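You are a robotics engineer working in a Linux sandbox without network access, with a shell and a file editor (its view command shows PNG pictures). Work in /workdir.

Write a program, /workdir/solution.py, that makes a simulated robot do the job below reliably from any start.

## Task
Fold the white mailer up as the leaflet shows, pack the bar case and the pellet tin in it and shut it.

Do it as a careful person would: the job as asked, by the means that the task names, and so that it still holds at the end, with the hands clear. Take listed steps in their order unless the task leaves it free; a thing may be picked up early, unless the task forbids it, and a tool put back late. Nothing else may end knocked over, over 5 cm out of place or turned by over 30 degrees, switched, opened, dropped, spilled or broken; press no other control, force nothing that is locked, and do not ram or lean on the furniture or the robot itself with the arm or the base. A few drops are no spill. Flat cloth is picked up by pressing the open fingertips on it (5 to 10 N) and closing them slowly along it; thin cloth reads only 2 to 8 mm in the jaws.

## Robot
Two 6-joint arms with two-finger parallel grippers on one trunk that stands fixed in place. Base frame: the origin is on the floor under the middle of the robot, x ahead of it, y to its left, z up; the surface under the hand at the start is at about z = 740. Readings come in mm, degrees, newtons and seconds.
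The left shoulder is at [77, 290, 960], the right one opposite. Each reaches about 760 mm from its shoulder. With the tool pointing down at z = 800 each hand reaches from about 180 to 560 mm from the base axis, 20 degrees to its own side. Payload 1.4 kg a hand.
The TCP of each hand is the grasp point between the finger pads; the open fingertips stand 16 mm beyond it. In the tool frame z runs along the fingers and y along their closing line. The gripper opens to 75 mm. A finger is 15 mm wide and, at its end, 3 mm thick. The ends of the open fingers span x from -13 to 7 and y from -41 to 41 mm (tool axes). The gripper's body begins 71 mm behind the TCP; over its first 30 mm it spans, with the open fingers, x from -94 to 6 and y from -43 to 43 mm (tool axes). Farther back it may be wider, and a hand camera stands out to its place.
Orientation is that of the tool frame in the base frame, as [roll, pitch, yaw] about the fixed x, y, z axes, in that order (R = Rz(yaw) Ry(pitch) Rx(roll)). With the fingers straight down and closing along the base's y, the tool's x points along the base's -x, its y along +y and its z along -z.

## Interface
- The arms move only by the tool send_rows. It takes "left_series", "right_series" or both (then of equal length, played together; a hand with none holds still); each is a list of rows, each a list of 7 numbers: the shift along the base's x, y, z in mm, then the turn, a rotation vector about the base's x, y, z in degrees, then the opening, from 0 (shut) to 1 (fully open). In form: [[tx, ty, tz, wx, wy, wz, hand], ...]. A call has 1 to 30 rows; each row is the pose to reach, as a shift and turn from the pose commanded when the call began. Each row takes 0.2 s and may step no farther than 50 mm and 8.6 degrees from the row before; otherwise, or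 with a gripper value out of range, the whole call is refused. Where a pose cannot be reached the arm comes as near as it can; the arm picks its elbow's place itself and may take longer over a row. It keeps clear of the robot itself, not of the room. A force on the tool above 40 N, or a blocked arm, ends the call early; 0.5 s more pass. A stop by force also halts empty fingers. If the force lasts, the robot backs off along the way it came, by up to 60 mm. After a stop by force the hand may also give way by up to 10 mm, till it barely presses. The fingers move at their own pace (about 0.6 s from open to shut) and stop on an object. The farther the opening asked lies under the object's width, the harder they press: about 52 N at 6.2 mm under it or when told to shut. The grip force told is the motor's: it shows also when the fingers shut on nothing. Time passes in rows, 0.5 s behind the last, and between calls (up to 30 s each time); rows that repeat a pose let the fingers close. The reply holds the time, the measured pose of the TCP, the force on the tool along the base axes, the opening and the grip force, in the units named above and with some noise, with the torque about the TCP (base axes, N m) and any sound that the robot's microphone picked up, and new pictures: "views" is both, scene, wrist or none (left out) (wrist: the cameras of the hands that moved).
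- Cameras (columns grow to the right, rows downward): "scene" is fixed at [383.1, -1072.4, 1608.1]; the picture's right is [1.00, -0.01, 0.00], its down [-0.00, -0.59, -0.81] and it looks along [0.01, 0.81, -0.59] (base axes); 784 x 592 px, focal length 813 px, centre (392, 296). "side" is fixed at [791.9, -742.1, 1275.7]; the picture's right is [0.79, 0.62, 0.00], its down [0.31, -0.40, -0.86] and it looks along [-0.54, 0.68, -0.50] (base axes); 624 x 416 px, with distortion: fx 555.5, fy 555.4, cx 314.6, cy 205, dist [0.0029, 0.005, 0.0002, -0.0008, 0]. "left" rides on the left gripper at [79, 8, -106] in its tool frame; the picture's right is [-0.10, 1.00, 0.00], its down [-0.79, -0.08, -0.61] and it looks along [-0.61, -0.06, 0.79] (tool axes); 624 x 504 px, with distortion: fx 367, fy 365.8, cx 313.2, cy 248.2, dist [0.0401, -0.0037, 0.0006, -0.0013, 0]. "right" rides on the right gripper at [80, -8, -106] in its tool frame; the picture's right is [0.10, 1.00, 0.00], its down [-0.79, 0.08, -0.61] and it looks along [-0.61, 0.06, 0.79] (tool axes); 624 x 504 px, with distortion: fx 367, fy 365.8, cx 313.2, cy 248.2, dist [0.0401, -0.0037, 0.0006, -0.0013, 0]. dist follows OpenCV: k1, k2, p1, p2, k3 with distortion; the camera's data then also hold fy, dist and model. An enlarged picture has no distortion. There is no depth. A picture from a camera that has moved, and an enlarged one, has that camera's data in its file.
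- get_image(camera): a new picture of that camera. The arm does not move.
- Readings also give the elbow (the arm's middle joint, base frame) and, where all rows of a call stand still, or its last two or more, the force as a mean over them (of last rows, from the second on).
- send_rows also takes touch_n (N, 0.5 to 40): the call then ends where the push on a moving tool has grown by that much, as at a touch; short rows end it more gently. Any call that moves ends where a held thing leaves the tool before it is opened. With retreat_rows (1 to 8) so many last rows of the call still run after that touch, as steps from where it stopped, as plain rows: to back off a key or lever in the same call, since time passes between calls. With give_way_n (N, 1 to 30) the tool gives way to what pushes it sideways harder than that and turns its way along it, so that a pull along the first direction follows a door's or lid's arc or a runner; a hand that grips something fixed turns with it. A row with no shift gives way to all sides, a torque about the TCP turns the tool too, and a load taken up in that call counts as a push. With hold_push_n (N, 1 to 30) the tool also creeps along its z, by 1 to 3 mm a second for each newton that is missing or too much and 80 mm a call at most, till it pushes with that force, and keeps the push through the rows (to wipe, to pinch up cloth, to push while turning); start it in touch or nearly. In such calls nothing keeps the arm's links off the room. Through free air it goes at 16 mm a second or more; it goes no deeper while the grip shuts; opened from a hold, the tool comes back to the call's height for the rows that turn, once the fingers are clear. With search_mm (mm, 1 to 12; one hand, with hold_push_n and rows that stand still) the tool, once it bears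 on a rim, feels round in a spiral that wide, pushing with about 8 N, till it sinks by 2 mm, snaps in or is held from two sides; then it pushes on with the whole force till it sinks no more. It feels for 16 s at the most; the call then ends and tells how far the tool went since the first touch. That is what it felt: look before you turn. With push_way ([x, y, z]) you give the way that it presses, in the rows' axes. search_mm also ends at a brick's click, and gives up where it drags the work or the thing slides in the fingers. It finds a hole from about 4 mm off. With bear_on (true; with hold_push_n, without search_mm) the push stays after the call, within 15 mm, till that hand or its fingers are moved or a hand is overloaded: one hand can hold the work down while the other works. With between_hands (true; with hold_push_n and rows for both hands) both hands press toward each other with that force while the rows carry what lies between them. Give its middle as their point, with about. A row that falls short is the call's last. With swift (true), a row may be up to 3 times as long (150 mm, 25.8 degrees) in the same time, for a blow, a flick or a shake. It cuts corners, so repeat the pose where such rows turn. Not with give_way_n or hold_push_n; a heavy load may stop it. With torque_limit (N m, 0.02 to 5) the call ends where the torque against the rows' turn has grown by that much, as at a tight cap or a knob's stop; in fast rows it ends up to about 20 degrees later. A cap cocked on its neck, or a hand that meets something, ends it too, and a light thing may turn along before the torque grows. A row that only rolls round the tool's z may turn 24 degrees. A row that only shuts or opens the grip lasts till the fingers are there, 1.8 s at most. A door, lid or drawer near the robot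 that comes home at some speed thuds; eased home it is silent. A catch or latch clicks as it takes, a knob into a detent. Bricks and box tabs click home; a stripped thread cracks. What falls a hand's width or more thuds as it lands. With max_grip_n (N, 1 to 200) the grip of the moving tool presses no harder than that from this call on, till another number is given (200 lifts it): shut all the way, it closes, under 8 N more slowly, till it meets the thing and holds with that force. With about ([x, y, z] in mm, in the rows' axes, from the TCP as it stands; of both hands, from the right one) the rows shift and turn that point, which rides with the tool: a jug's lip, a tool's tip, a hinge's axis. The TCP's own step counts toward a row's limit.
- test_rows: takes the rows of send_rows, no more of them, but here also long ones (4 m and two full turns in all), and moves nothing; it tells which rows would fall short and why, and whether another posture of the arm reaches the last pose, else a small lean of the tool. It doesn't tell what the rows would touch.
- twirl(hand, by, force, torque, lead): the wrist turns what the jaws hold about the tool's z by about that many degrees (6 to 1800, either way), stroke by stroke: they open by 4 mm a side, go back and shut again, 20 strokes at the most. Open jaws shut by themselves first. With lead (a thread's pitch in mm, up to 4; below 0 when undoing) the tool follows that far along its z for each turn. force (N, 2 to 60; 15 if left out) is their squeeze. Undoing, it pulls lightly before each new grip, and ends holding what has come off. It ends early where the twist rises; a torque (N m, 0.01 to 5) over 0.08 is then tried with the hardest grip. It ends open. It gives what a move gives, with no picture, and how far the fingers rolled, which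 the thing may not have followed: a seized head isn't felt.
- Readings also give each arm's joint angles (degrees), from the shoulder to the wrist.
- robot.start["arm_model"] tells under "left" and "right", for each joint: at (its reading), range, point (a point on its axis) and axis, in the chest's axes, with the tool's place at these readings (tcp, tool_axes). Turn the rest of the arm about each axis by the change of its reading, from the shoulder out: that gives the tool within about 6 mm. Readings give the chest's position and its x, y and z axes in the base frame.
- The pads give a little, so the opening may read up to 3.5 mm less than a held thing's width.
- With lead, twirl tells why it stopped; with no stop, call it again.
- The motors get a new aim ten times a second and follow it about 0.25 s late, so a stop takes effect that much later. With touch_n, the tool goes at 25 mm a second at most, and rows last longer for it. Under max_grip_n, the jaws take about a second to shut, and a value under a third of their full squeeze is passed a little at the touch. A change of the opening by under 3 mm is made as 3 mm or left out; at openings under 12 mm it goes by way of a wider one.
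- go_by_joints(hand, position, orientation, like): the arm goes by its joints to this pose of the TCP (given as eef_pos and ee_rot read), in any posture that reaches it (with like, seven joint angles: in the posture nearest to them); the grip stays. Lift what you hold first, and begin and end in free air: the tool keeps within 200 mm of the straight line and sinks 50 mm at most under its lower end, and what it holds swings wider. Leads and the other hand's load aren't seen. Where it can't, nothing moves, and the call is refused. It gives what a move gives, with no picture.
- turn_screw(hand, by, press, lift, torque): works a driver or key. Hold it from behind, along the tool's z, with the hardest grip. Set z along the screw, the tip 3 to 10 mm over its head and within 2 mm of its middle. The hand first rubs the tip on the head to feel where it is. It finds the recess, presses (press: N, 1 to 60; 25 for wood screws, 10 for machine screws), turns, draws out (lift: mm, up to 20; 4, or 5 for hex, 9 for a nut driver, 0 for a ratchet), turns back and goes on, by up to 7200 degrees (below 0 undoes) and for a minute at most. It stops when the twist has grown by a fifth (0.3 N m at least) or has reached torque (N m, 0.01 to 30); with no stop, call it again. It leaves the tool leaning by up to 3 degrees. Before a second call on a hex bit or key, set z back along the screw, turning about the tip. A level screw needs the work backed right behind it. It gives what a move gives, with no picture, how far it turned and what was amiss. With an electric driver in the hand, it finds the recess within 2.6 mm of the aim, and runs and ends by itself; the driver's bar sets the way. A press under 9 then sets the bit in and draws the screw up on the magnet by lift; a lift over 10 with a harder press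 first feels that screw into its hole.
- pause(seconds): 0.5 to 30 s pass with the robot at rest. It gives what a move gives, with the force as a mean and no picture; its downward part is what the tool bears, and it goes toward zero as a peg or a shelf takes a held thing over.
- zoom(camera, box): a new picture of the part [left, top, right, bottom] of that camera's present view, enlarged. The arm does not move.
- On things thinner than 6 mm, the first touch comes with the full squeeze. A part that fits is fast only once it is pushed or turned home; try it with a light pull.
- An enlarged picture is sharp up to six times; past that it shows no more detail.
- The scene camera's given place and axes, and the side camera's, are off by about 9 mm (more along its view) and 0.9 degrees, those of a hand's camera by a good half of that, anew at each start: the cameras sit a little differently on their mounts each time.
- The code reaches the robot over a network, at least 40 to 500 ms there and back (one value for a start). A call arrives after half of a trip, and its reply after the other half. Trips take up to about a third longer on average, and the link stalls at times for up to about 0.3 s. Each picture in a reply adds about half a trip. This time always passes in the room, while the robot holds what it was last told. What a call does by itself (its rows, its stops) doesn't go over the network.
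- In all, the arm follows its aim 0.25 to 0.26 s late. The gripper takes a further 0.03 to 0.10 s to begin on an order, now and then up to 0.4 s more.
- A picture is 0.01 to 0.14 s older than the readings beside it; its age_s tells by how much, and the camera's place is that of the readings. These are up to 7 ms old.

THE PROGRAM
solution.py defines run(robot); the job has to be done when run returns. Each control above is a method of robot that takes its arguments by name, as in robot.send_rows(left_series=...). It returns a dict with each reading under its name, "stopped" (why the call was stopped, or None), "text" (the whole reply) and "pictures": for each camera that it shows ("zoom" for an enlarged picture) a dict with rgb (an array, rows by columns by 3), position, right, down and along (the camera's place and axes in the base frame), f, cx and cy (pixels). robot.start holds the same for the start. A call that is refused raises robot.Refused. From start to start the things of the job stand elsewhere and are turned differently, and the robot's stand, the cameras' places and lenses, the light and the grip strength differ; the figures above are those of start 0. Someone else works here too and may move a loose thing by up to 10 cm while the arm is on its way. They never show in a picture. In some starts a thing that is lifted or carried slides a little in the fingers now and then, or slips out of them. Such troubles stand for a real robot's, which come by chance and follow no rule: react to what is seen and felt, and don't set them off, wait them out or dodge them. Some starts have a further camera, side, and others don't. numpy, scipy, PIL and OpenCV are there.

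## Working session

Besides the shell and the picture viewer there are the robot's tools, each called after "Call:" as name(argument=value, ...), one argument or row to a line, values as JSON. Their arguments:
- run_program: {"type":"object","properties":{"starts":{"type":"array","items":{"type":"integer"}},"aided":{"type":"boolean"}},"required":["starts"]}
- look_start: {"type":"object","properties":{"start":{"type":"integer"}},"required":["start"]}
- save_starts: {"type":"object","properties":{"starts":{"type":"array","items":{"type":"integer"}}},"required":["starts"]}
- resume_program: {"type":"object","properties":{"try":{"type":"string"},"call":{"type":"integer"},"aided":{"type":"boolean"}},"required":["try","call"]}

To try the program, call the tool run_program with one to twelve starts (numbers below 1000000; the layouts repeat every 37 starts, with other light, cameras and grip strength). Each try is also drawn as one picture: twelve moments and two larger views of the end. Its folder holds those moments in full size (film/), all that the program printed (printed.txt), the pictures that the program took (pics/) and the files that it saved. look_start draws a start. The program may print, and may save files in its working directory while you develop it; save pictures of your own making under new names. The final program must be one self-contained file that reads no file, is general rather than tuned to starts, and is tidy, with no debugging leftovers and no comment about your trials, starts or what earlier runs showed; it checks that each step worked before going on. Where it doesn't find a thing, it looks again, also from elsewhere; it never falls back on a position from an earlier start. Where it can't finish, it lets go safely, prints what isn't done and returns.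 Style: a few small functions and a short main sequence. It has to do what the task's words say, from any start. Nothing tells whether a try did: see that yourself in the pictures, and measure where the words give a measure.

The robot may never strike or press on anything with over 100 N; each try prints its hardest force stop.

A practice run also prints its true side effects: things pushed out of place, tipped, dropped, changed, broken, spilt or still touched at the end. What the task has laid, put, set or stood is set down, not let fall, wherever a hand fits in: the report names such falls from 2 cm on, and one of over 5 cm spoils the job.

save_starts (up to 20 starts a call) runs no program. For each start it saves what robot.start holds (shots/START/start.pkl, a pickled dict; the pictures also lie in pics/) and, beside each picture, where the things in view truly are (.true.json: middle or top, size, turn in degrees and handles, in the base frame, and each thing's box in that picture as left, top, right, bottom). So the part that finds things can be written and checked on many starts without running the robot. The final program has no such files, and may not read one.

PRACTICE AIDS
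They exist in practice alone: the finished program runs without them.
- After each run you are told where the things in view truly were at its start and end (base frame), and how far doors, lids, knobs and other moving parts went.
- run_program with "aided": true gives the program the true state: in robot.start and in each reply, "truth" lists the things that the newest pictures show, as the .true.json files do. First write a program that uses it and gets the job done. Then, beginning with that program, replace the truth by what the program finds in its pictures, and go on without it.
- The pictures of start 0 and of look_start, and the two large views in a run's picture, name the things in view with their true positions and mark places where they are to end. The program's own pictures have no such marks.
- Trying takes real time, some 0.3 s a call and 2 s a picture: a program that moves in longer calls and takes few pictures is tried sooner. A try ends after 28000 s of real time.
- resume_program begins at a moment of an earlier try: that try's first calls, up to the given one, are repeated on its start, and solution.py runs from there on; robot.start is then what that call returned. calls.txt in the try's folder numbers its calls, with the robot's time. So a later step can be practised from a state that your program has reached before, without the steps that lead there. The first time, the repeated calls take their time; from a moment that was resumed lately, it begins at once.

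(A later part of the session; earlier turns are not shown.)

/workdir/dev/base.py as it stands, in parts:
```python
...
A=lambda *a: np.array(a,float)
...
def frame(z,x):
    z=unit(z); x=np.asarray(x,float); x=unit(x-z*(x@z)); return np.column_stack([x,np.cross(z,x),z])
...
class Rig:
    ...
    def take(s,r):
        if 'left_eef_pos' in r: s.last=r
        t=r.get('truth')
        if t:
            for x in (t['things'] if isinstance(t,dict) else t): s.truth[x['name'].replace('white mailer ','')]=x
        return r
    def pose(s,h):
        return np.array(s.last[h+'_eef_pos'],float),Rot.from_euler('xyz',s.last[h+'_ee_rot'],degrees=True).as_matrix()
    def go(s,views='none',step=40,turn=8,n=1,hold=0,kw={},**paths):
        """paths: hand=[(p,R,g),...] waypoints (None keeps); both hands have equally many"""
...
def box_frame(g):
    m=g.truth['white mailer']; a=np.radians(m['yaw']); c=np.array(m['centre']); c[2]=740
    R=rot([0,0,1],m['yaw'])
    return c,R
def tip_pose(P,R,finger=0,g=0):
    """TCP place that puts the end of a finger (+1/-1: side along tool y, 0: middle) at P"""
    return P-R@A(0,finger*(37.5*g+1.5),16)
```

```bash
cd /workdir; ls; ls dev runs; cat dev/base.py
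```

```text
__pycache__
dev
pics
runs
shots
solution.py
start0
dev:
base.py
e1.py
e2.py
e3.py
e4.py
e5.py
e6.py
e7.py
e8.py
kin.py
logrobot.py
mk.sh
mont.py

runs:
003_start4
004_start0
005_start29
006_start13
006_start24
006_start29
007_start18
007_start24
007_start29
008_start13
008_start18
008_start24
009_start13
009_start18
009_start24
010_start24
011_start24
import time, pickle
import numpy as np
import cv2
from scipy.spatial.transform import Rotation as Rot
np.set_printoptions(precision=1, suppress=True, linewidth=200)
A=lambda *a: np.array(a,float)
def unit(v):
    v=np.asarray(v,float); return v/np.linalg.norm(v)
def rot(axis,deg): return Rot.from_rotvec(unit(axis)*np.radians(deg)).as_matrix()
def rotvec(R): return np.degrees(Rot.from_matrix(R).as_rotvec())
def frame(z,x):
    z=unit(z); x=np.asarray(x,float); x=unit(x-z*(x@z)); return np.column_stack([x,np.cross(z,x),z])
DOWN=frame([0,0,-1],[-1,0,0])
class Rig:
    def __init__(s,robot,cmd=None):
        s.r=robot; s.last=robot.start; s.cmd={}; s.n=0
        for h in('left','right'):
            p,R=s.pose(h); s.cmd[h]=[p,R,s.last[h+'_gripper_width']/75]
        if cmd: s.cmd=cmd
        s.truth={}; s.take(robot.start)
    def take(s,r):
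        if 'left_eef_pos' in r: s.last=r
        t=r.get('truth')
        if t:
            for x in (t['things'] if isinstance(t,dict) else t): s.truth[x['name'].replace('white mailer ','')]=x
        return r
    def pose(s,h):
        return np.array(s.last[h+'_eef_pos'],float),Rot.from_euler('xyz',s.last[h+'_ee_rot'],degrees=True).as_matrix()
    def go(s,views='none',step=40,turn=8,n=1,hold=0,kw={},**paths):
        """paths: hand=[(p,R,g),...] waypoints (None keeps); both hands have equally many"""
        seq={h:[] for h in paths}; cur={h:list(s.cmd[h]) for h in paths}
        for i in range(len(next(iter(paths.values())))):
            tgt={h:[c if v is None else v for v,c in zip(paths[h][i],cur[h])] for h in paths}
            k=n
            for h in paths:
                k=max(k,int(np.ceil(np.linalg.norm(tgt[h][0]-cur[h][0])/step)),int(np.ceil(np.linalg.norm(rotvec(tgt[h][1]@cur[h][1].T))/turn)))
            for h in paths:
                w=rotvec(tgt[h][1]@cur[h][1].T)
                for j in range(1,k+1):
                    f=j/k
                    seq[h].append([cur[h][0]+f*(tgt[h][0]-cur[h][0]),Rot.from_rotvec(np.radians(w*f)).as_matrix()@cur[h][1],cur[h][2]+f*(tgt[h][2]-cur[h][2])])
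                cur[h]=tgt[h]
        for h in paths: seq[h]+= [seq[h][-1]]*hold
        N=len(next(iter(seq.values())))
        i=0
        while i<N:
            j=min(N,i+30)
            while any(np.linalg.norm(rotvec(x[1]@s.cmd[h][1].T))>170 for h in paths for x in seq[h][i:j]): j-=1
            args={h+'_series':[[*map(float,p-s.cmd[h][0]),*map(float,rotvec(R@s.cmd[h][1].T)),float(np.clip(g,0,1))] for p,R,g in seq[h][i:j]] for h in paths}
            if j==N and views!='none': args['views']=views
            r=s.take(s.r.send_rows(**args,**kw)); s.n+=1
            for h in paths: s.cmd[h]=list(seq[h][j-1])
            if r['stopped']:
                print('STOP',r['stopped'])
                for h in paths:
                    p,R=s.pose(h); s.cmd[h]=[p,R,s.cmd[h][2]]
                return r
            i=j
        return r
    def err(s,h):
        p,R=s.pose(h); return f"{h} t={s.last['clock']:.0f} p={p} dp={p-s.cmd[h][0]} dR={rotvec(R@s.cmd[h][1].T)} F={np.array(s.last[h+'_ft_force'])} w={s.last[h+'_gripper_width']} q={np.array(s.last[h+'_joint angles'])[[0,1,3,4,5,6]]}"
    def angles(s):
        return {k:v['now'] for k,v in s.truth.items() if 'now' in v and abs(v['now'])>1}
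def project(cam,P):
    d=np.atleast_2d(P)-cam['position']; x=d@cam['right']/(d@cam['along']); y=d@cam['down']/(d@cam['along'])
    if 'dist' in cam and cam['dist'] is not None:
        k1,k2,p1,p2,k3=cam['dist']; r2=x*x+y*y; f=1+k1*r2+k2*r2*r2+k3*r2**3
        x,y=x*f+2*p1*x*y+p2*(r2+2*x*x),y*f+p1*(r2+2*y*y)+2*p2*x*y
    return np.column_stack([cam['f']*x+cam['cx'],cam.get('fy',cam['f'])*y+cam['cy']])
def zoom_at(g,camera,P,mm):
    cam=g.r.start['pictures'][camera] if 'pictures' in g.r.start and camera in g.r.start['pictures'] else g.cams[camera]
    u,v=project(cam,P)[0]; w=mm*cam['f']/((P-cam['position'])@cam['along'])/2; H,W=cam['rgb'].shape[:2]; h=w*H/W
    u=np.clip(u,w,W-w); v=np.clip(v,h,H-h)
    return g.take(g.r.zoom(camera=camera,box=[int(u-w),int(v-h),int(u+w),int(v+h)]))
def box_frame(g):
    m=g.truth['white mailer']; a=np.radians(m['yaw']); c=np.array(m['centre']); c[2]=740
    R=rot([0,0,1],m['yaw'])
    return c,R
def tip_pose(P,R,finger=0,g=0):
    """TCP place that puts the end of a finger (+1/-1: side along tool y, 0: middle) at P"""
    return P-R@A(0,finger*(37.5*g+1.5),16)
```

```bash
cd /workdir; cat dev/kin.py dev/logrobot.py dev/mk.sh dev/mont.py; cat dev/e6.py; cat dev/e8.py
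```

```text
import numpy as np, pickle
from scipy.spatial.transform import Rotation as Rot
IDX=[0,1,3,4,5,6]
class Kin:
    def __init__(s,model,chest=(0,0,960)):
        s.at=np.array(model['at'])[IDX]; s.rng=np.array(model['range'])[IDX]
        s.pt=np.array(model['point'])[IDX]+chest; s.ax=np.array(model['axis'])[IDX]; s.ax/=np.linalg.norm(s.ax,axis=1)[:,None]
        s.tcp=np.array(model['tcp'])+chest; s.R0=np.array(model['tool_axes']).T
    def fk(s,q,full=False):
        R=np.eye(3); t=np.zeros(3); pts=[];axs=[];Ts=[]
        for i in range(6):
            pts.append(R@s.pt[i]+t); axs.append(R@s.ax[i])
            Q=Rot.from_rotvec(s.ax[i]*np.radians(q[i]-s.at[i])).as_matrix()
            t=t+R@(s.pt[i]-Q@s.pt[i]); R=R@Q; Ts.append((R,t))
        p=R@s.tcp+t; Rt=R@s.R0
        if not full: return p,Rt
        pts=np.array(pts);axs=np.array(axs)
        J=np.vstack([np.cross(axs,p-pts).T,axs.T])
        return p,Rt,J,pts,axs
    def ik(s,p,R,q):
        q=np.array(q,float)
        for _ in range(40):
            pp,RR,J,_,_=s.fk(q,True)
            e=np.r_[p-pp,200*Rot.from_matrix(R@RR.T).as_rotvec()]; J=J.copy(); J[3:]*=200
            if np.linalg.norm(e)<0.01: break
            dq=np.degrees(np.linalg.solve(J.T@J+np.eye(6)*4,J.T@e)); q=np.clip(q+dq*min(1,25/abs(dq).max()),s.rng[:,0],s.rng[:,1])
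        return q,np.linalg.norm(e)
import time, pickle
class LogRobot:
    """development only: keeps every call and reply (without pixels) in log.pkl"""
    def __init__(s,r):
        s._r=r; s.start=r.start; s.Refused=r.Refused; s.log=[('start',{},s._strip(r.start),time.time())]
    def _strip(s,r):
        r={k:v for k,v in r.items()}
        if 'pictures' in r: r['pictures']={c:{k:v for k,v in p.items() if k!='rgb'} for c,p in r['pictures'].items()}
        return r
    def save(s):
        with open('log.pkl','wb') as f: pickle.dump(s.log,f)
    def __getattr__(s,n):
        f=getattr(s._r,n)
        def call(**k):
            r=f(**k); s.log.append((n,k,s._strip(r),time.time()))
            return r
        return call
_run=run
def run(robot):
    lr=LogRobot(robot)
    try: _run(lr)
    finally: lr.save()
#!/bin/bash
cd /workdir/dev; cat "$@" > /workdir/solution.py; python3 -m py_compile /workdir/solution.py
import sys
from PIL import Image
def mont(files,out='/tmp/m.png',cols=3,w=620):
    ims=[Image.open(f).convert('RGB') for f in files]
    ims=[i.resize((w,int(i.height*w/i.width)),Image.LANCZOS) for i in ims]
    h=max(i.height for i in ims); rows=(len(ims)+cols-1)//cols
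    W=Image.new('RGB',(w*cols,h*rows))
    for k,i in enumerate(ims): W.paste(i,(w*(k%cols),h*(k//cols)))
    W.save(out)
if __name__=='__main__': mont(sys.argv[3:],cols=int(sys.argv[1]),w=int(sys.argv[2]))
KP=A(70,70,70,12,10,10)
def run(robot):
    g=Rig(robot); kin={h:Kin(robot.start['arm_model'][h]) for h in('left','right')}
    c,B=box_frame(g); W=lambda x,y,z: c+B@A(x,y,z)
    X,Y,Z=B.T
    v={324:'ear',421:'front',345:'side'}[int(c[0])]
    TIP={'left':A(0,0,16),'right':A(-1,-38.5,16)}
    names={'ear':['right back ear','back wall'],'front':['front wall'],'side':['right outer wall','right wall top','right inner wall']}[v]
    def st(tag,cam=None):
        if cam: g.take(robot.get_image(camera=cam))
        m=g.truth['white mailer']; p,R=g.pose('right'); tip=p+R@TIP['right']-H; F=A(*g.last.get('right_mean force',g.last['right_ft_force']))
        print(tag,[g.truth[k]['now'] for k in names],m['centre'][:2],m['tilt'],'tip',A(np.hypot(tip@out,tip@Z),np.degrees(np.arctan2(tip@Z,tip@out))),'F',A(F@out,F@Z))
    def T(h,P,R,F=(0,0,0)):
        q,e=kin[h].ik(P-R@TIP[h],R,np.array(g.last[h+'_joint angles'])[IDX])
        if e>1: print('ik',e,q)
        p,_,J,_,_=kin[h].fk(q,True); F=np.asarray(F,float); J[:3]/=1000
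        tau=J.T@np.r_[F,np.cross((P-p)/1000,F)]
        p,R=kin[h].fk(q+np.degrees(tau/KP)); return (p,R,1 if h=='right' else 0)
    RL=frame(-Z+0.6*X,-Y)
    if v=='ear': H,out,L,hold,Fr=W(95,79,1.5),X,50,W(-50,80,0),7; RR=frame(-Z-0.3*out,-Y)
    if v=='side': H,out,L,hold,Fr=W(162,0,1.5),X,63,W(-10,0,0),7; RR=frame(-Z-0.3*out,-Y)
    if v=='front': H,out,L,hold,Fr=W(50,-54,1.5),-Y,61,W(-60,0,0),12; RR=frame(-Z-0.3*out,X); TIP['right']=A(-1,38.5,16)
    E=H+out*(L+6)-Z*1.5
    g.go(left=[T('left',hold+Z*50,RL)],right=[T('right',E+Z*50,RR)])
    g.take(robot.get_image(camera='right'))
    g.go(left=[T('left',hold+Z*3,RL,-(Fr+6)*Z)],right=[T('right',E,RR,-3*Z)],step=16)
    p,R=g.pose('right'); dz=(p+R@TIP['right'])[2]-740
    st('down')
    arc=lambda a,r=L:H+dz*Z-1.5*Z+r*(out*np.cos(np.radians(a))+Z*np.sin(np.radians(a)))
    rad=lambda a:-(out*np.cos(np.radians(a))+Z*np.sin(np.radians(a)))
    g.go(right=[T('right',arc(0,L+6),RR,-Z*0.5),T('right',arc(0),RR,(Fr+1)*rad(0)-Z*1.5)],step=5); st('pushed')
    Ft=Fr*0.2
    for a in(10,20,30,45,60,75,90):
        g.go(right=[T('right',arc(a),RR,Fr*rad(a)+Ft*min(1,a/20)*rad(a-90))],step=3); st(f'arc{a}')
        if a in(30,60): g.take(robot.zoom(camera='right',box=[100,110,320,290] if v!='front' else [320,110,540,290]))
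    g.go(right=[T('right',arc(90,L+20),RR)],step=10); st('free','right')
    g.take(robot.pause(seconds=2)); st('later')
def run(robot):
    g=Rig(robot)
    c,B=box_frame(g); W=lambda x,y,z: c+B@A(x,y,z)
    X,Y,Z=B.T
    names=['right outer wall','right wall top','right inner wall']
    def st(tag,cam=None):
        if cam: g.take(robot.get_image(camera=cam))
        m=g.truth['white mailer']; p,R=g.pose('right'); tip=B.T@(p+R@A(0,0,16)-c); F=A(*g.last.get('right_mean force',g.last['right_ft_force']))
        print(tag,[g.truth[k]['now'] for k in names],m['centre'][:2],m['tilt'],'tip',tip,'F',B.T@F,g.last['right_gripper_width'],g.last.get('sound',''))
    RR=frame(-Z-0.6*X,-Y); RV=frame(-Z,-Y)
    T=lambda x,z,R=RR:(tip_pose(W(x,0,z),R),R,0)
    def arc(h,r,a,R=RR): return T(h+r*np.cos(np.radians(a)),r*np.sin(np.radians(a))+3,R)
    g.go(right=[T(200,85,RV),T(135,85,RV),T(140,45,RV)]+[arc(164,45,a,RV) for a in(90,65,40,25)],hold=2); st('reverse')
    g.go(right=[arc(164,45,a,RV) for a in(50,75,100)]+[T(150,85,RV)]); st('free')
    g.go(right=[T(235,80),T(235,10),T(185,8),T(165,20),T(150,25),T(125,35),T(100,42)],step=20,hold=2); st('outer up')
    g.take(robot.pause(seconds=10)); st('held')
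    g.go(right=[T(130,30),T(150,12),T(190,12)],step=20); st('free','scene')
    # wrap: lower finger at (x,z), tool tilt t, opening w
    def Wp(x,z,t,w):
        R=frame(-Z*np.cos(np.radians(t))-X*np.sin(np.radians(t)),-Y)
        return (W(x,0,z)-R@A(0,-w/2,16),R,w/75)
    g.go(right=[Wp(230,30,45,70),Wp(150,35,45,70),Wp(100,38,45,70)],step=20); st('wrap1','scene')
    g.go(right=[Wp(100,35,25,55),Wp(100,25,10,45)],step=20,turn=5); st('wrap2','scene')
    g.go(right=[Wp(100,15,0,30)],n=4); st('wrap3','right')
    for w in(20,14,8,0):
        r=g.go(right=[Wp(100 if w>10 else 95+w/2,15,0,w)],n=2,hold=1); st(f'w{w}')
        print([l for l in r['text'].split('\n') if not l.startswith(('left','right','chest','clock'))])
    g.go(right=[Wp(110,15,0,35),Wp(110,80,0,35)],n=2); st('free','right'); st('free','scene')
```

View /workdir/start0/pics/000_scene.png

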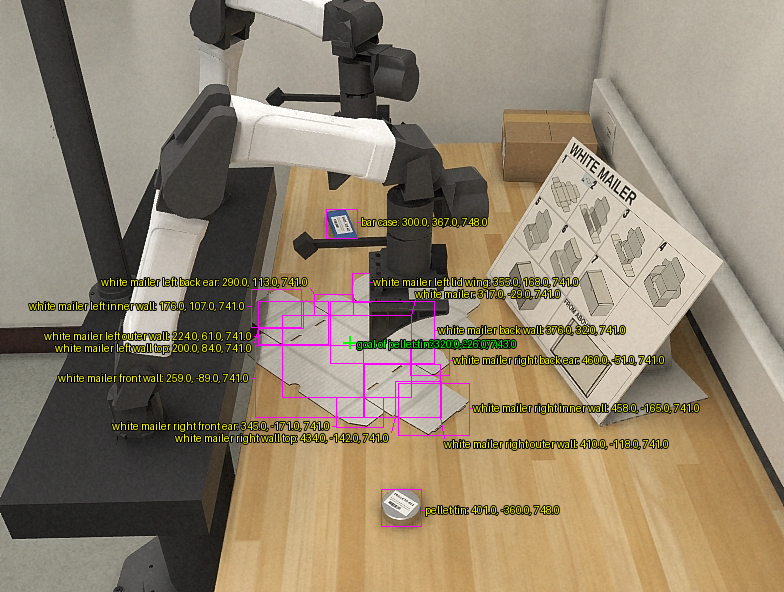

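```bash
cd /workdir; ls pics | head -30; ls runs/011_start24 runs/011_start24/pics runs/011_start24/film runs/003_start4/pics runs/004_start0/pics; cat shots/24/pics/000_scene.true.json | head -c 6000
```

```text
runs/003_start4/pics:
000_left.json
000_left.png
000_right.json
000_right.png
000_scene.json
000_scene.png
000_side.json
000_side.png
001_zoom.json
001_zoom.png
002_zoom.json
002_zoom.png
003_zoom.json
003_zoom.png
004_zoom.json
004_zoom.png
005_zoom.json
005_zoom.png
006_zoom.json
006_zoom.png

runs/004_start0/pics:
000_left.json
000_left.png
000_right.json
000_right.png
000_scene.json
000_scene.png
000_side.json
000_side.png
003_zoom.json
003_zoom.png
006_zoom.json
006_zoom.png
010_zoom.json
010_zoom.png
011_right.json
011_right.png
012_zoom.json
012_zoom.png
015_zoom.json
015_zoom.png
048_right.json
048_right.png
048_scene.json
048_scene.png

runs/011_start24:
calls.txt
film
film.png
log.pkl
pics
printed.txt
solution.py

runs/011_start24/film:
00_17s.png
01_23s.png
02_28s.png
03_41s.png
04_41s.png
05_51s.png
06_62s.png
07_63s.png
08_66s.png
09_74s.png
10_77s.png
11_77s.png

runs/011_start24/pics:
037_scene.json
037_scene.png
045_scene.json
045_scene.png
047_scene.json
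047_scene.png
049_scene.json
049_scene.png
051_right.json
051_right.png
058_right.json
058_right.png
059_scene.json
059_scene.png
{"time_s": 0.0, "things": [{"name": "white mailer", "centre": [345.0, -67.0, 741.0], "size": [196.0, 108.0, 3.0], "yaw": -90.0, "tilt": 0, "foot_top_z": [740.0, 743.0], "box": [422, 268, 564, 406]}, {"name": "bar case", "centre": [478.0, 192.0, 748.0], "size": [126.0, 43.0, 17.0], "yaw": -89.0, "tilt": 0, "foot_top_z": [740.0, 757.0], "box": [234, 405, 334, 527]}, {"name": "white mailer inside", "top": [349.0, -66.0, 743.0], "size": [152.0, 81.0], "yaw": -90.0}, {"name": "pellet tin", "centre": [399.0, -358.0, 748.0], "size": [52.0, 52.0, 17.0], "yaw": -109.0, "tilt": 0, "foot_top_z": [740.0, 757.0]}, {"name": "white mailer left front ear", "centre": [261.0, 51.0, 741.0], "handles": [[265.0, 70.0, 741.0]], "moves": "turns", "axis": [1.0, 0.01, 0.0], "pivot": [259.0, 28.0, 741.0], "now": -0.0, "shut_open": [90.0, 0.0], "box": [512, 404, 577, 453]}, {"name": "white mailer right inner wall", "centre": [347.0, -263.0, 741.0], "handles": [[347.0, -285.0, 741.0]], "moves": "turns", "axis": [-1.0, -0.01, 0.0], "pivot": [346.0, -233.0, 741.0], "now": 0.0, "shut_open": [90.0, 0.0]}, {"name": "white mailer right wall top", "centre": [346.0, -229.0, 741.0], "moves": "turns", "axis": [-1.0, -0.01, 0.0], "pivot": [346.0, -226.0, 741.0], "now": 0.0, "shut_open": [90.0, 0.0]}, {"name": "white mailer right outer wall", "centre": [346.0, -196.0, 741.0], "moves": "turns", "axis": [-1.0, -0.01, 0.0], "pivot": [346.0, -165.0, 741.0], "now": -0.0, "shut_open": [90.0, 0.0], "box": [478, 265, 573, 290]}, {"name": "white mailer left outer wall", "centre": [344.0, 62.0, 741.0], "moves": "turns", "axis": [1.0, 0.01, 0.0], "pivot": [344.0, 32.0, 741.0], "now": -0.0, "shut_open":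 [90.0, 0.0], "box": [401, 377, 521, 452]}, {"name": "white mailer left wall top", "centre": [344.0, 96.0, 741.0], "moves": "turns", "axis": [1.0, 0.01, 0.0], "pivot": [344.0, 93.0, 741.0], "now": 0.0, "shut_open": [90.0, 0.0], "box": [403, 419, 501, 454]}, {"name": "white mailer right back ear", "centre": [429.0, -185.0, 741.0], "handles": [[425.0, -203.0, 741.0]], "moves": "turns", "axis": [-1.0, -0.01, 0.0], "pivot": [431.0, -161.0, 741.0], "now": 0.0, "shut_open": [90.0, 0.0], "box": [433, 247, 477, 269]}, {"name": "white mailer left inner wall", "centre": [343.0, 130.0, 741.0], "handles": [[343.0, 152.0, 741.0]], "moves": "turns", "axis": [1.0, 0.01, 0.0], "pivot": [344.0, 100.0, 741.0], "now": 0.0, "shut_open": [90.0, 0.0], "box": [383, 423, 500, 503]}, {"name": "white mailer front wall", "centre": [261.0, -67.0, 741.0], "moves": "turns", "axis": [-0.01, 1.0, 0.0], "pivot": [291.0, -67.0, 741.0], "now": 0.0, "shut_open": [90.0, 0.0], "box": [522, 292, 613, 422]}, {"name": "white mailer right front ear", "centre": [263.0, -186.0, 741.0], "handles": [[267.0, -204.0, 741.0]], "moves": "turns", "axis": [-1.0, -0.01, 0.0], "pivot": [261.0, -162.0, 741.0], "now": -0.0, "shut_open": [90.0, 0.0], "box": [565, 268, 614, 304]}, {"name": "white mailer right lid wing", "centre": [514.0, -175.0, 741.0], "handles": [[525.0, -196.0, 741.0]], "moves": "turns", "axis": [-1.0, -0.01, 0.0], "pivot": [512.0, -152.0, 741.0], "now": 0.0, "shut_open": [90.0, 0.0], "box": [358, 225, 428, 262]}, {"name": "white mailer left back ear", "centre": [427.0, 53.0, 741.0], "handles": [[423.0, 71.0, 741.0]], "moves": "turns", "axis": [1.0, 0.01, 0.0], "pivot": [429.0, 29.0, 741.0], "now": 0.0, "shut_open": [90.0, 0.0], "box": [366, 360, 421, 407]}]}
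```

```bash
cd /workdir; python3 dev/mont.py 3 620 runs/003_start4/pics/00[1-6]_zoom.png; cp /tmp/m.png /tmp/m1.png; python3 dev/mont.py 3 620 runs/004_start0/pics/0*_zoom.png runs/004_start0/pics/011_right.png
```

```text
(no output)
```

View /tmp/m1.png

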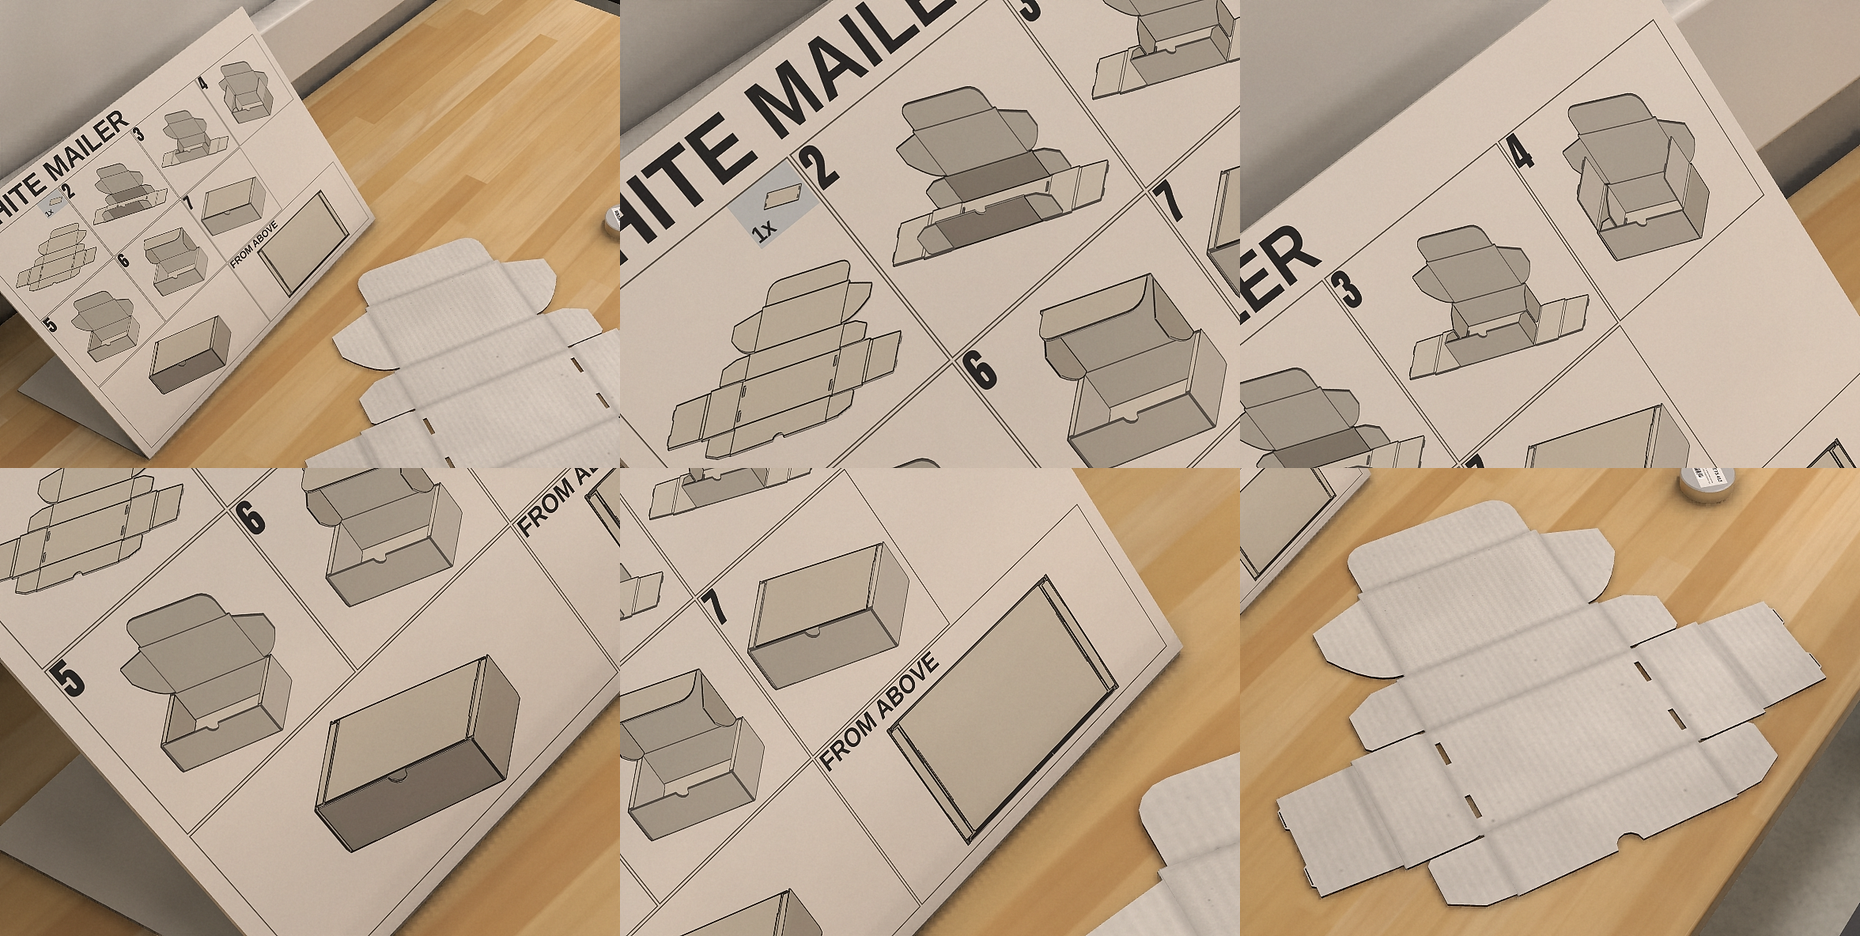

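View /workdir/runs/011_start24/film.png

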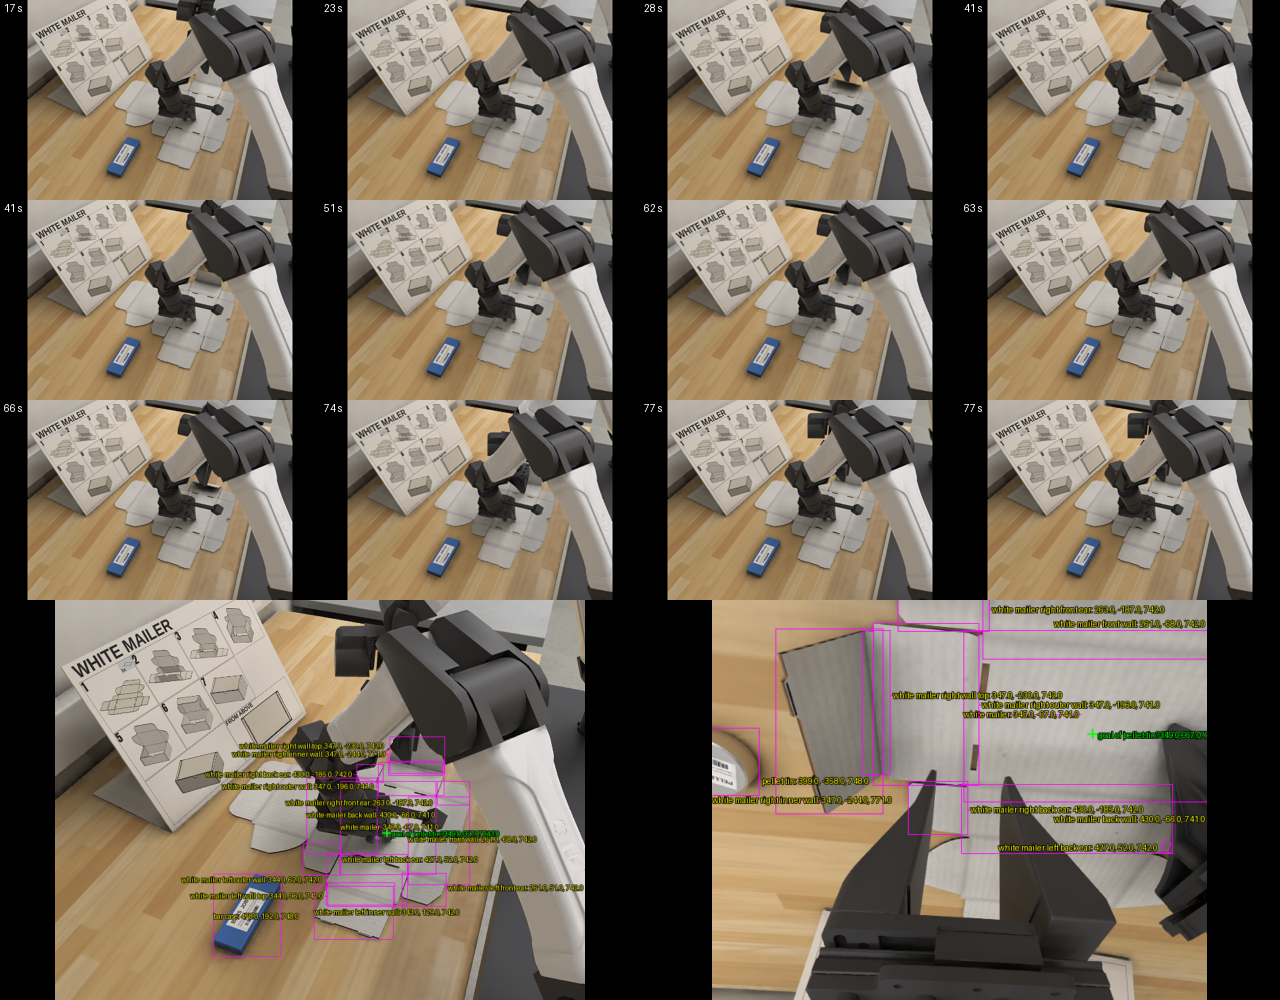

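```bash
cd /workdir; cat dev/e7.py; cat runs/010_start24/printed.txt | cut -c1-200; cat runs/010_start24/calls.txt | cut -c1-110; cat runs/009_start24/printed.txt | cut -c1-200;  cat runs/009_start24/calls.txt | cut -c1-110
```

```text
def run(robot):
    g=Rig(robot)
    c,B=box_frame(g); W=lambda x,y,z: c+B@A(x,y,z)
    X,Y,Z=B.T
    names=['right outer wall','right wall top','right inner wall']
    def st(tag,cam=None):
        if cam: g.take(robot.get_image(camera=cam))
        m=g.truth['white mailer']; p,R=g.pose('right'); tip=B.T@(p+R@A(0,0,16)-c); F=A(*g.last.get('right_mean force',g.last['right_ft_force']))
        print(tag,[g.truth[k]['now'] for k in names],m['centre'][:2],m['tilt'],'tip',tip,'F',B.T@F)
    RR=frame(-Z-0.6*X,-Y)
    T=lambda x,z,R=RR:(tip_pose(W(x,0,z),R),R,0)
    def arc(h,r,a): return T(h+r*np.cos(np.radians(a)),r*np.sin(np.radians(a))+3)
    g.go(right=[T(235,70),T(235,8),T(200,8)],step=25)
    for top in(105,140,185):
        g.go(right=[arc(164,42,a) for a in range(25,top+1,20)]+[arc(164,42,top)],hold=2); st(f'in{top}')
        if top==185:
            g.go(right=[T(115,-8)],hold=3); st('pressed','scene')
        g.go(right=[arc(164,42,a) for a in range(top-25,15,-25)]+[arc(164,42,15)]); st('free')
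    g.take(robot.pause(seconds=4)); st('later','scene')
in105 [9.8, 16.5, 77.3] [345.0, -67.0] 0 tip [157.5   0.9  45.5] F [2.5 0.6 0.8]
free [0.7, 5.4, 39.9] [345.0, -67.0] 0 tip [201.7  -2.3  17.4] F [-0.2 -0.3 -0.3]
in140 [4.9, 15.1, 122.2] [345.0, -67.0] 0 tip [134.9   0.5  34.4] F [ 2.  -0.2  1.3]
free [0.8, 5.1, 61.9] [345.0, -67.0] 0 tip [201.9  -2.6  17.9] F [-0.4 -0.5 -0.1]
in185 [-0.0, 25.8, 154.1] [345.0, -67.0] 0 tip [122.2   0.1   8. ] F [1.8 0.1 3.7]
pressed [-0.0, 25.9, 154.1] [345.0, -67.0] 0 tip [117.3   0.6   8. ] F [ 4.2 -1.1  7.5]
free [-0.0, 10.9, 86.2] [345.0, -67.0] 0 tip [200.3  -2.6  19.7] F [ 0.3 -0.5 -0.6]
later [-0.0, 10.9, 86.2] [345.0, -67.0] 0 tip [200.4  -2.5  19.7] F [-0.3 -0.4  0.3]
1 1.6 s send_rows
2 1.7 s get_image
3 3.8 s send_rows
4 6.3 s send_rows
5 7.8 s send_rows
6 9.2 s send_rows
7 10.4 s send_rows
8 10.5 s zoom
9 11.9 s send_rows
10 13.3 s send_rows
11 13.4 s zoom
12 14.6 s send_rows
13 15.8 s send_rows
14 17.2 s send_rows
15 17.3 s get_image
16 19.9 s pause
17 22.5 s send_rows
18 24.7 s send_rows
19 26.1 s send_rows
20 28.5 s send_rows
21 30.1 s send_rows
22 33.1 s send_rows
23 34.5 s send_rows
24 34.6 s get_image
25 36.7 s send_rows
26 41.2 s pause
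27 41.3 s get_image
down [0.0, -0.0, -0.0] [345.0, -67.0] 0 tip [69.5 -1.9] F [1.2 6.4]
pushed [0.0, -0.0, -0.0] [345.0, -67.0] 0 tip [58.  -1.3] F [8.  3.4]
arc10 [2.0, 1.3, 1.1] [345.0, -67.0] 0 tip [58.7  5.7] F [ 6.5 -0.4]
arc20 [2.2, 5.8, 5.5] [345.0, -67.0] 0 tip [59.4 15.5] F [6.5 0.5]
arc30 [0.5, 11.9, 11.9] [345.0, -67.0] 0 tip [59.  25.1] F [6.8 0.7]
arc45 [-0.0, 16.5, 20.3] [345.0, -67.0] 0 tip [59.3 37.4] F [6.9 2.1]
arc60 [-0.0, 16.7, 35.1] [345.0, -67.0] 0 tip [59.3 52.1] F [5.3 3.1]
arc75 [-0.0, 13.8, 48.5] [345.0, -67.0] 0 tip [59.  62.3] F [5.7 5.6]
arc90 [-0.0, 9.8, 67.1] [345.0, -67.0] 0 tip [58.7 76.2] F [3.4 7.4]
free [-0.0, 3.2, 31.0] [345.0, -67.0] 0 tip [78.1 88.1] F [ 0.2 -0.3]
later [-0.0, 3.2, 31.0] [345.0, -67.0] 0 tip [78.  88.2] F [ 0.1 -0.3]
1 1.6 s send_rows
2 1.7 s get_image
3 3.8 s send_rows
4 6.3 s send_rows
5 7.8 s send_rows
6 9.2 s send_rows
7 10.4 s send_rows
8 10.5 s zoom
9 11.9 s send_rows
10 13.3 s send_rows
11 13.4 s zoom
12 14.6 s send_rows
13 15.8 s send_rows
14 17.2 s send_rows
15 17.3 s get_image
16 19.9 s pause
```

```bash
cd /workdir; cat > dev/e9.py <<'EOF'
def run(robot):
    g=Rig(robot)
    c,B=box_frame(g); W=lambda x,y,z: c+B@A(x,y,z)
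    X,Y,Z=B.T
    names=['right outer wall','right wall top','right inner wall']
    def st(tag,cam=None):
        if cam: g.take(robot.get_image(camera=cam))
        m=g.truth['white mailer']; p,R=g.pose('right'); tip=B.T@(p+R@A(0,0,16)-c); F=A(*g.last.get('right_mean force',g.last['right_ft_force']))
        print(tag,[g.truth[k]['now'] for k in names],m['centre'],m['yaw'],m['tilt'],'tip',tip,'F',B.T@F,g.last['right_gripper_width'])
    RR=frame(-Z-0.6*X,-Y)
    T=lambda x,z,R=RR,o=0:(tip_pose(W(x,0,z),R),R,o)
    def arc(h,r,a): return T(h+r*np.cos(np.radians(a)),r*np.sin(np.radians(a))+3)
    st('start')
    for top in(105,):
        g.go(right=[arc(164,42,a) for a in range(25,top+1,20)]+[arc(164,42,top)],hold=2); st(f'in{top}')
        for s in(2,5,13): g.take(robot.pause(seconds=s)); st('hold')
        g.go(right=[arc(164,42,a) for a in range(top-25,15,-25)]+[arc(164,42,15)]); st('free')
    g.take(robot.pause(seconds=3)); st('later')
    top=185
    g.go(right=[arc(164,42,a) for a in range(25,top+1,20)]+[arc(164,42,top)],hold=2); st(f'in{top}')
    g.go(right=[T(140,-25)],hold=3); st('pressed')
    g.take(robot.pause(seconds=10))
    g.go(right=[arc(164,42,a) for a in range(top-25,15,-25)]+[arc(164,42,15)]); st('free')
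    RV=frame(-Z,-Y)
    g.go(right=[T(200,90,RV,0.6),T(165,90,RV,0.6),T(165,25,RV,0.6)]); st('over')
    g.go(right=[T(165,25,RV,0)],hold=3); st('grip')
    p,R=g.pose('left'); g.go(left=[(p+A(0,40,90),R,0)]); st('holder off')
    for z in(45,70,100): g.go(right=[T(165,z,RV,0)],step=10,hold=1); st(f'lift{z}','scene' if z==100 else None)
    g.go(right=[T(165,25,RV,0)],step=15); st('down')
    g.go(right=[T(215,25,RV,0)],step=10,hold=2); st('drag')
    g.go(right=[T(215,25,RV,0.5),T(215,90,RV,0.5)],n=2); st('free','scene')
EOF
dev/mk.sh base.py kin.py e9.py logrobot.py
```

```text
(no output)
```

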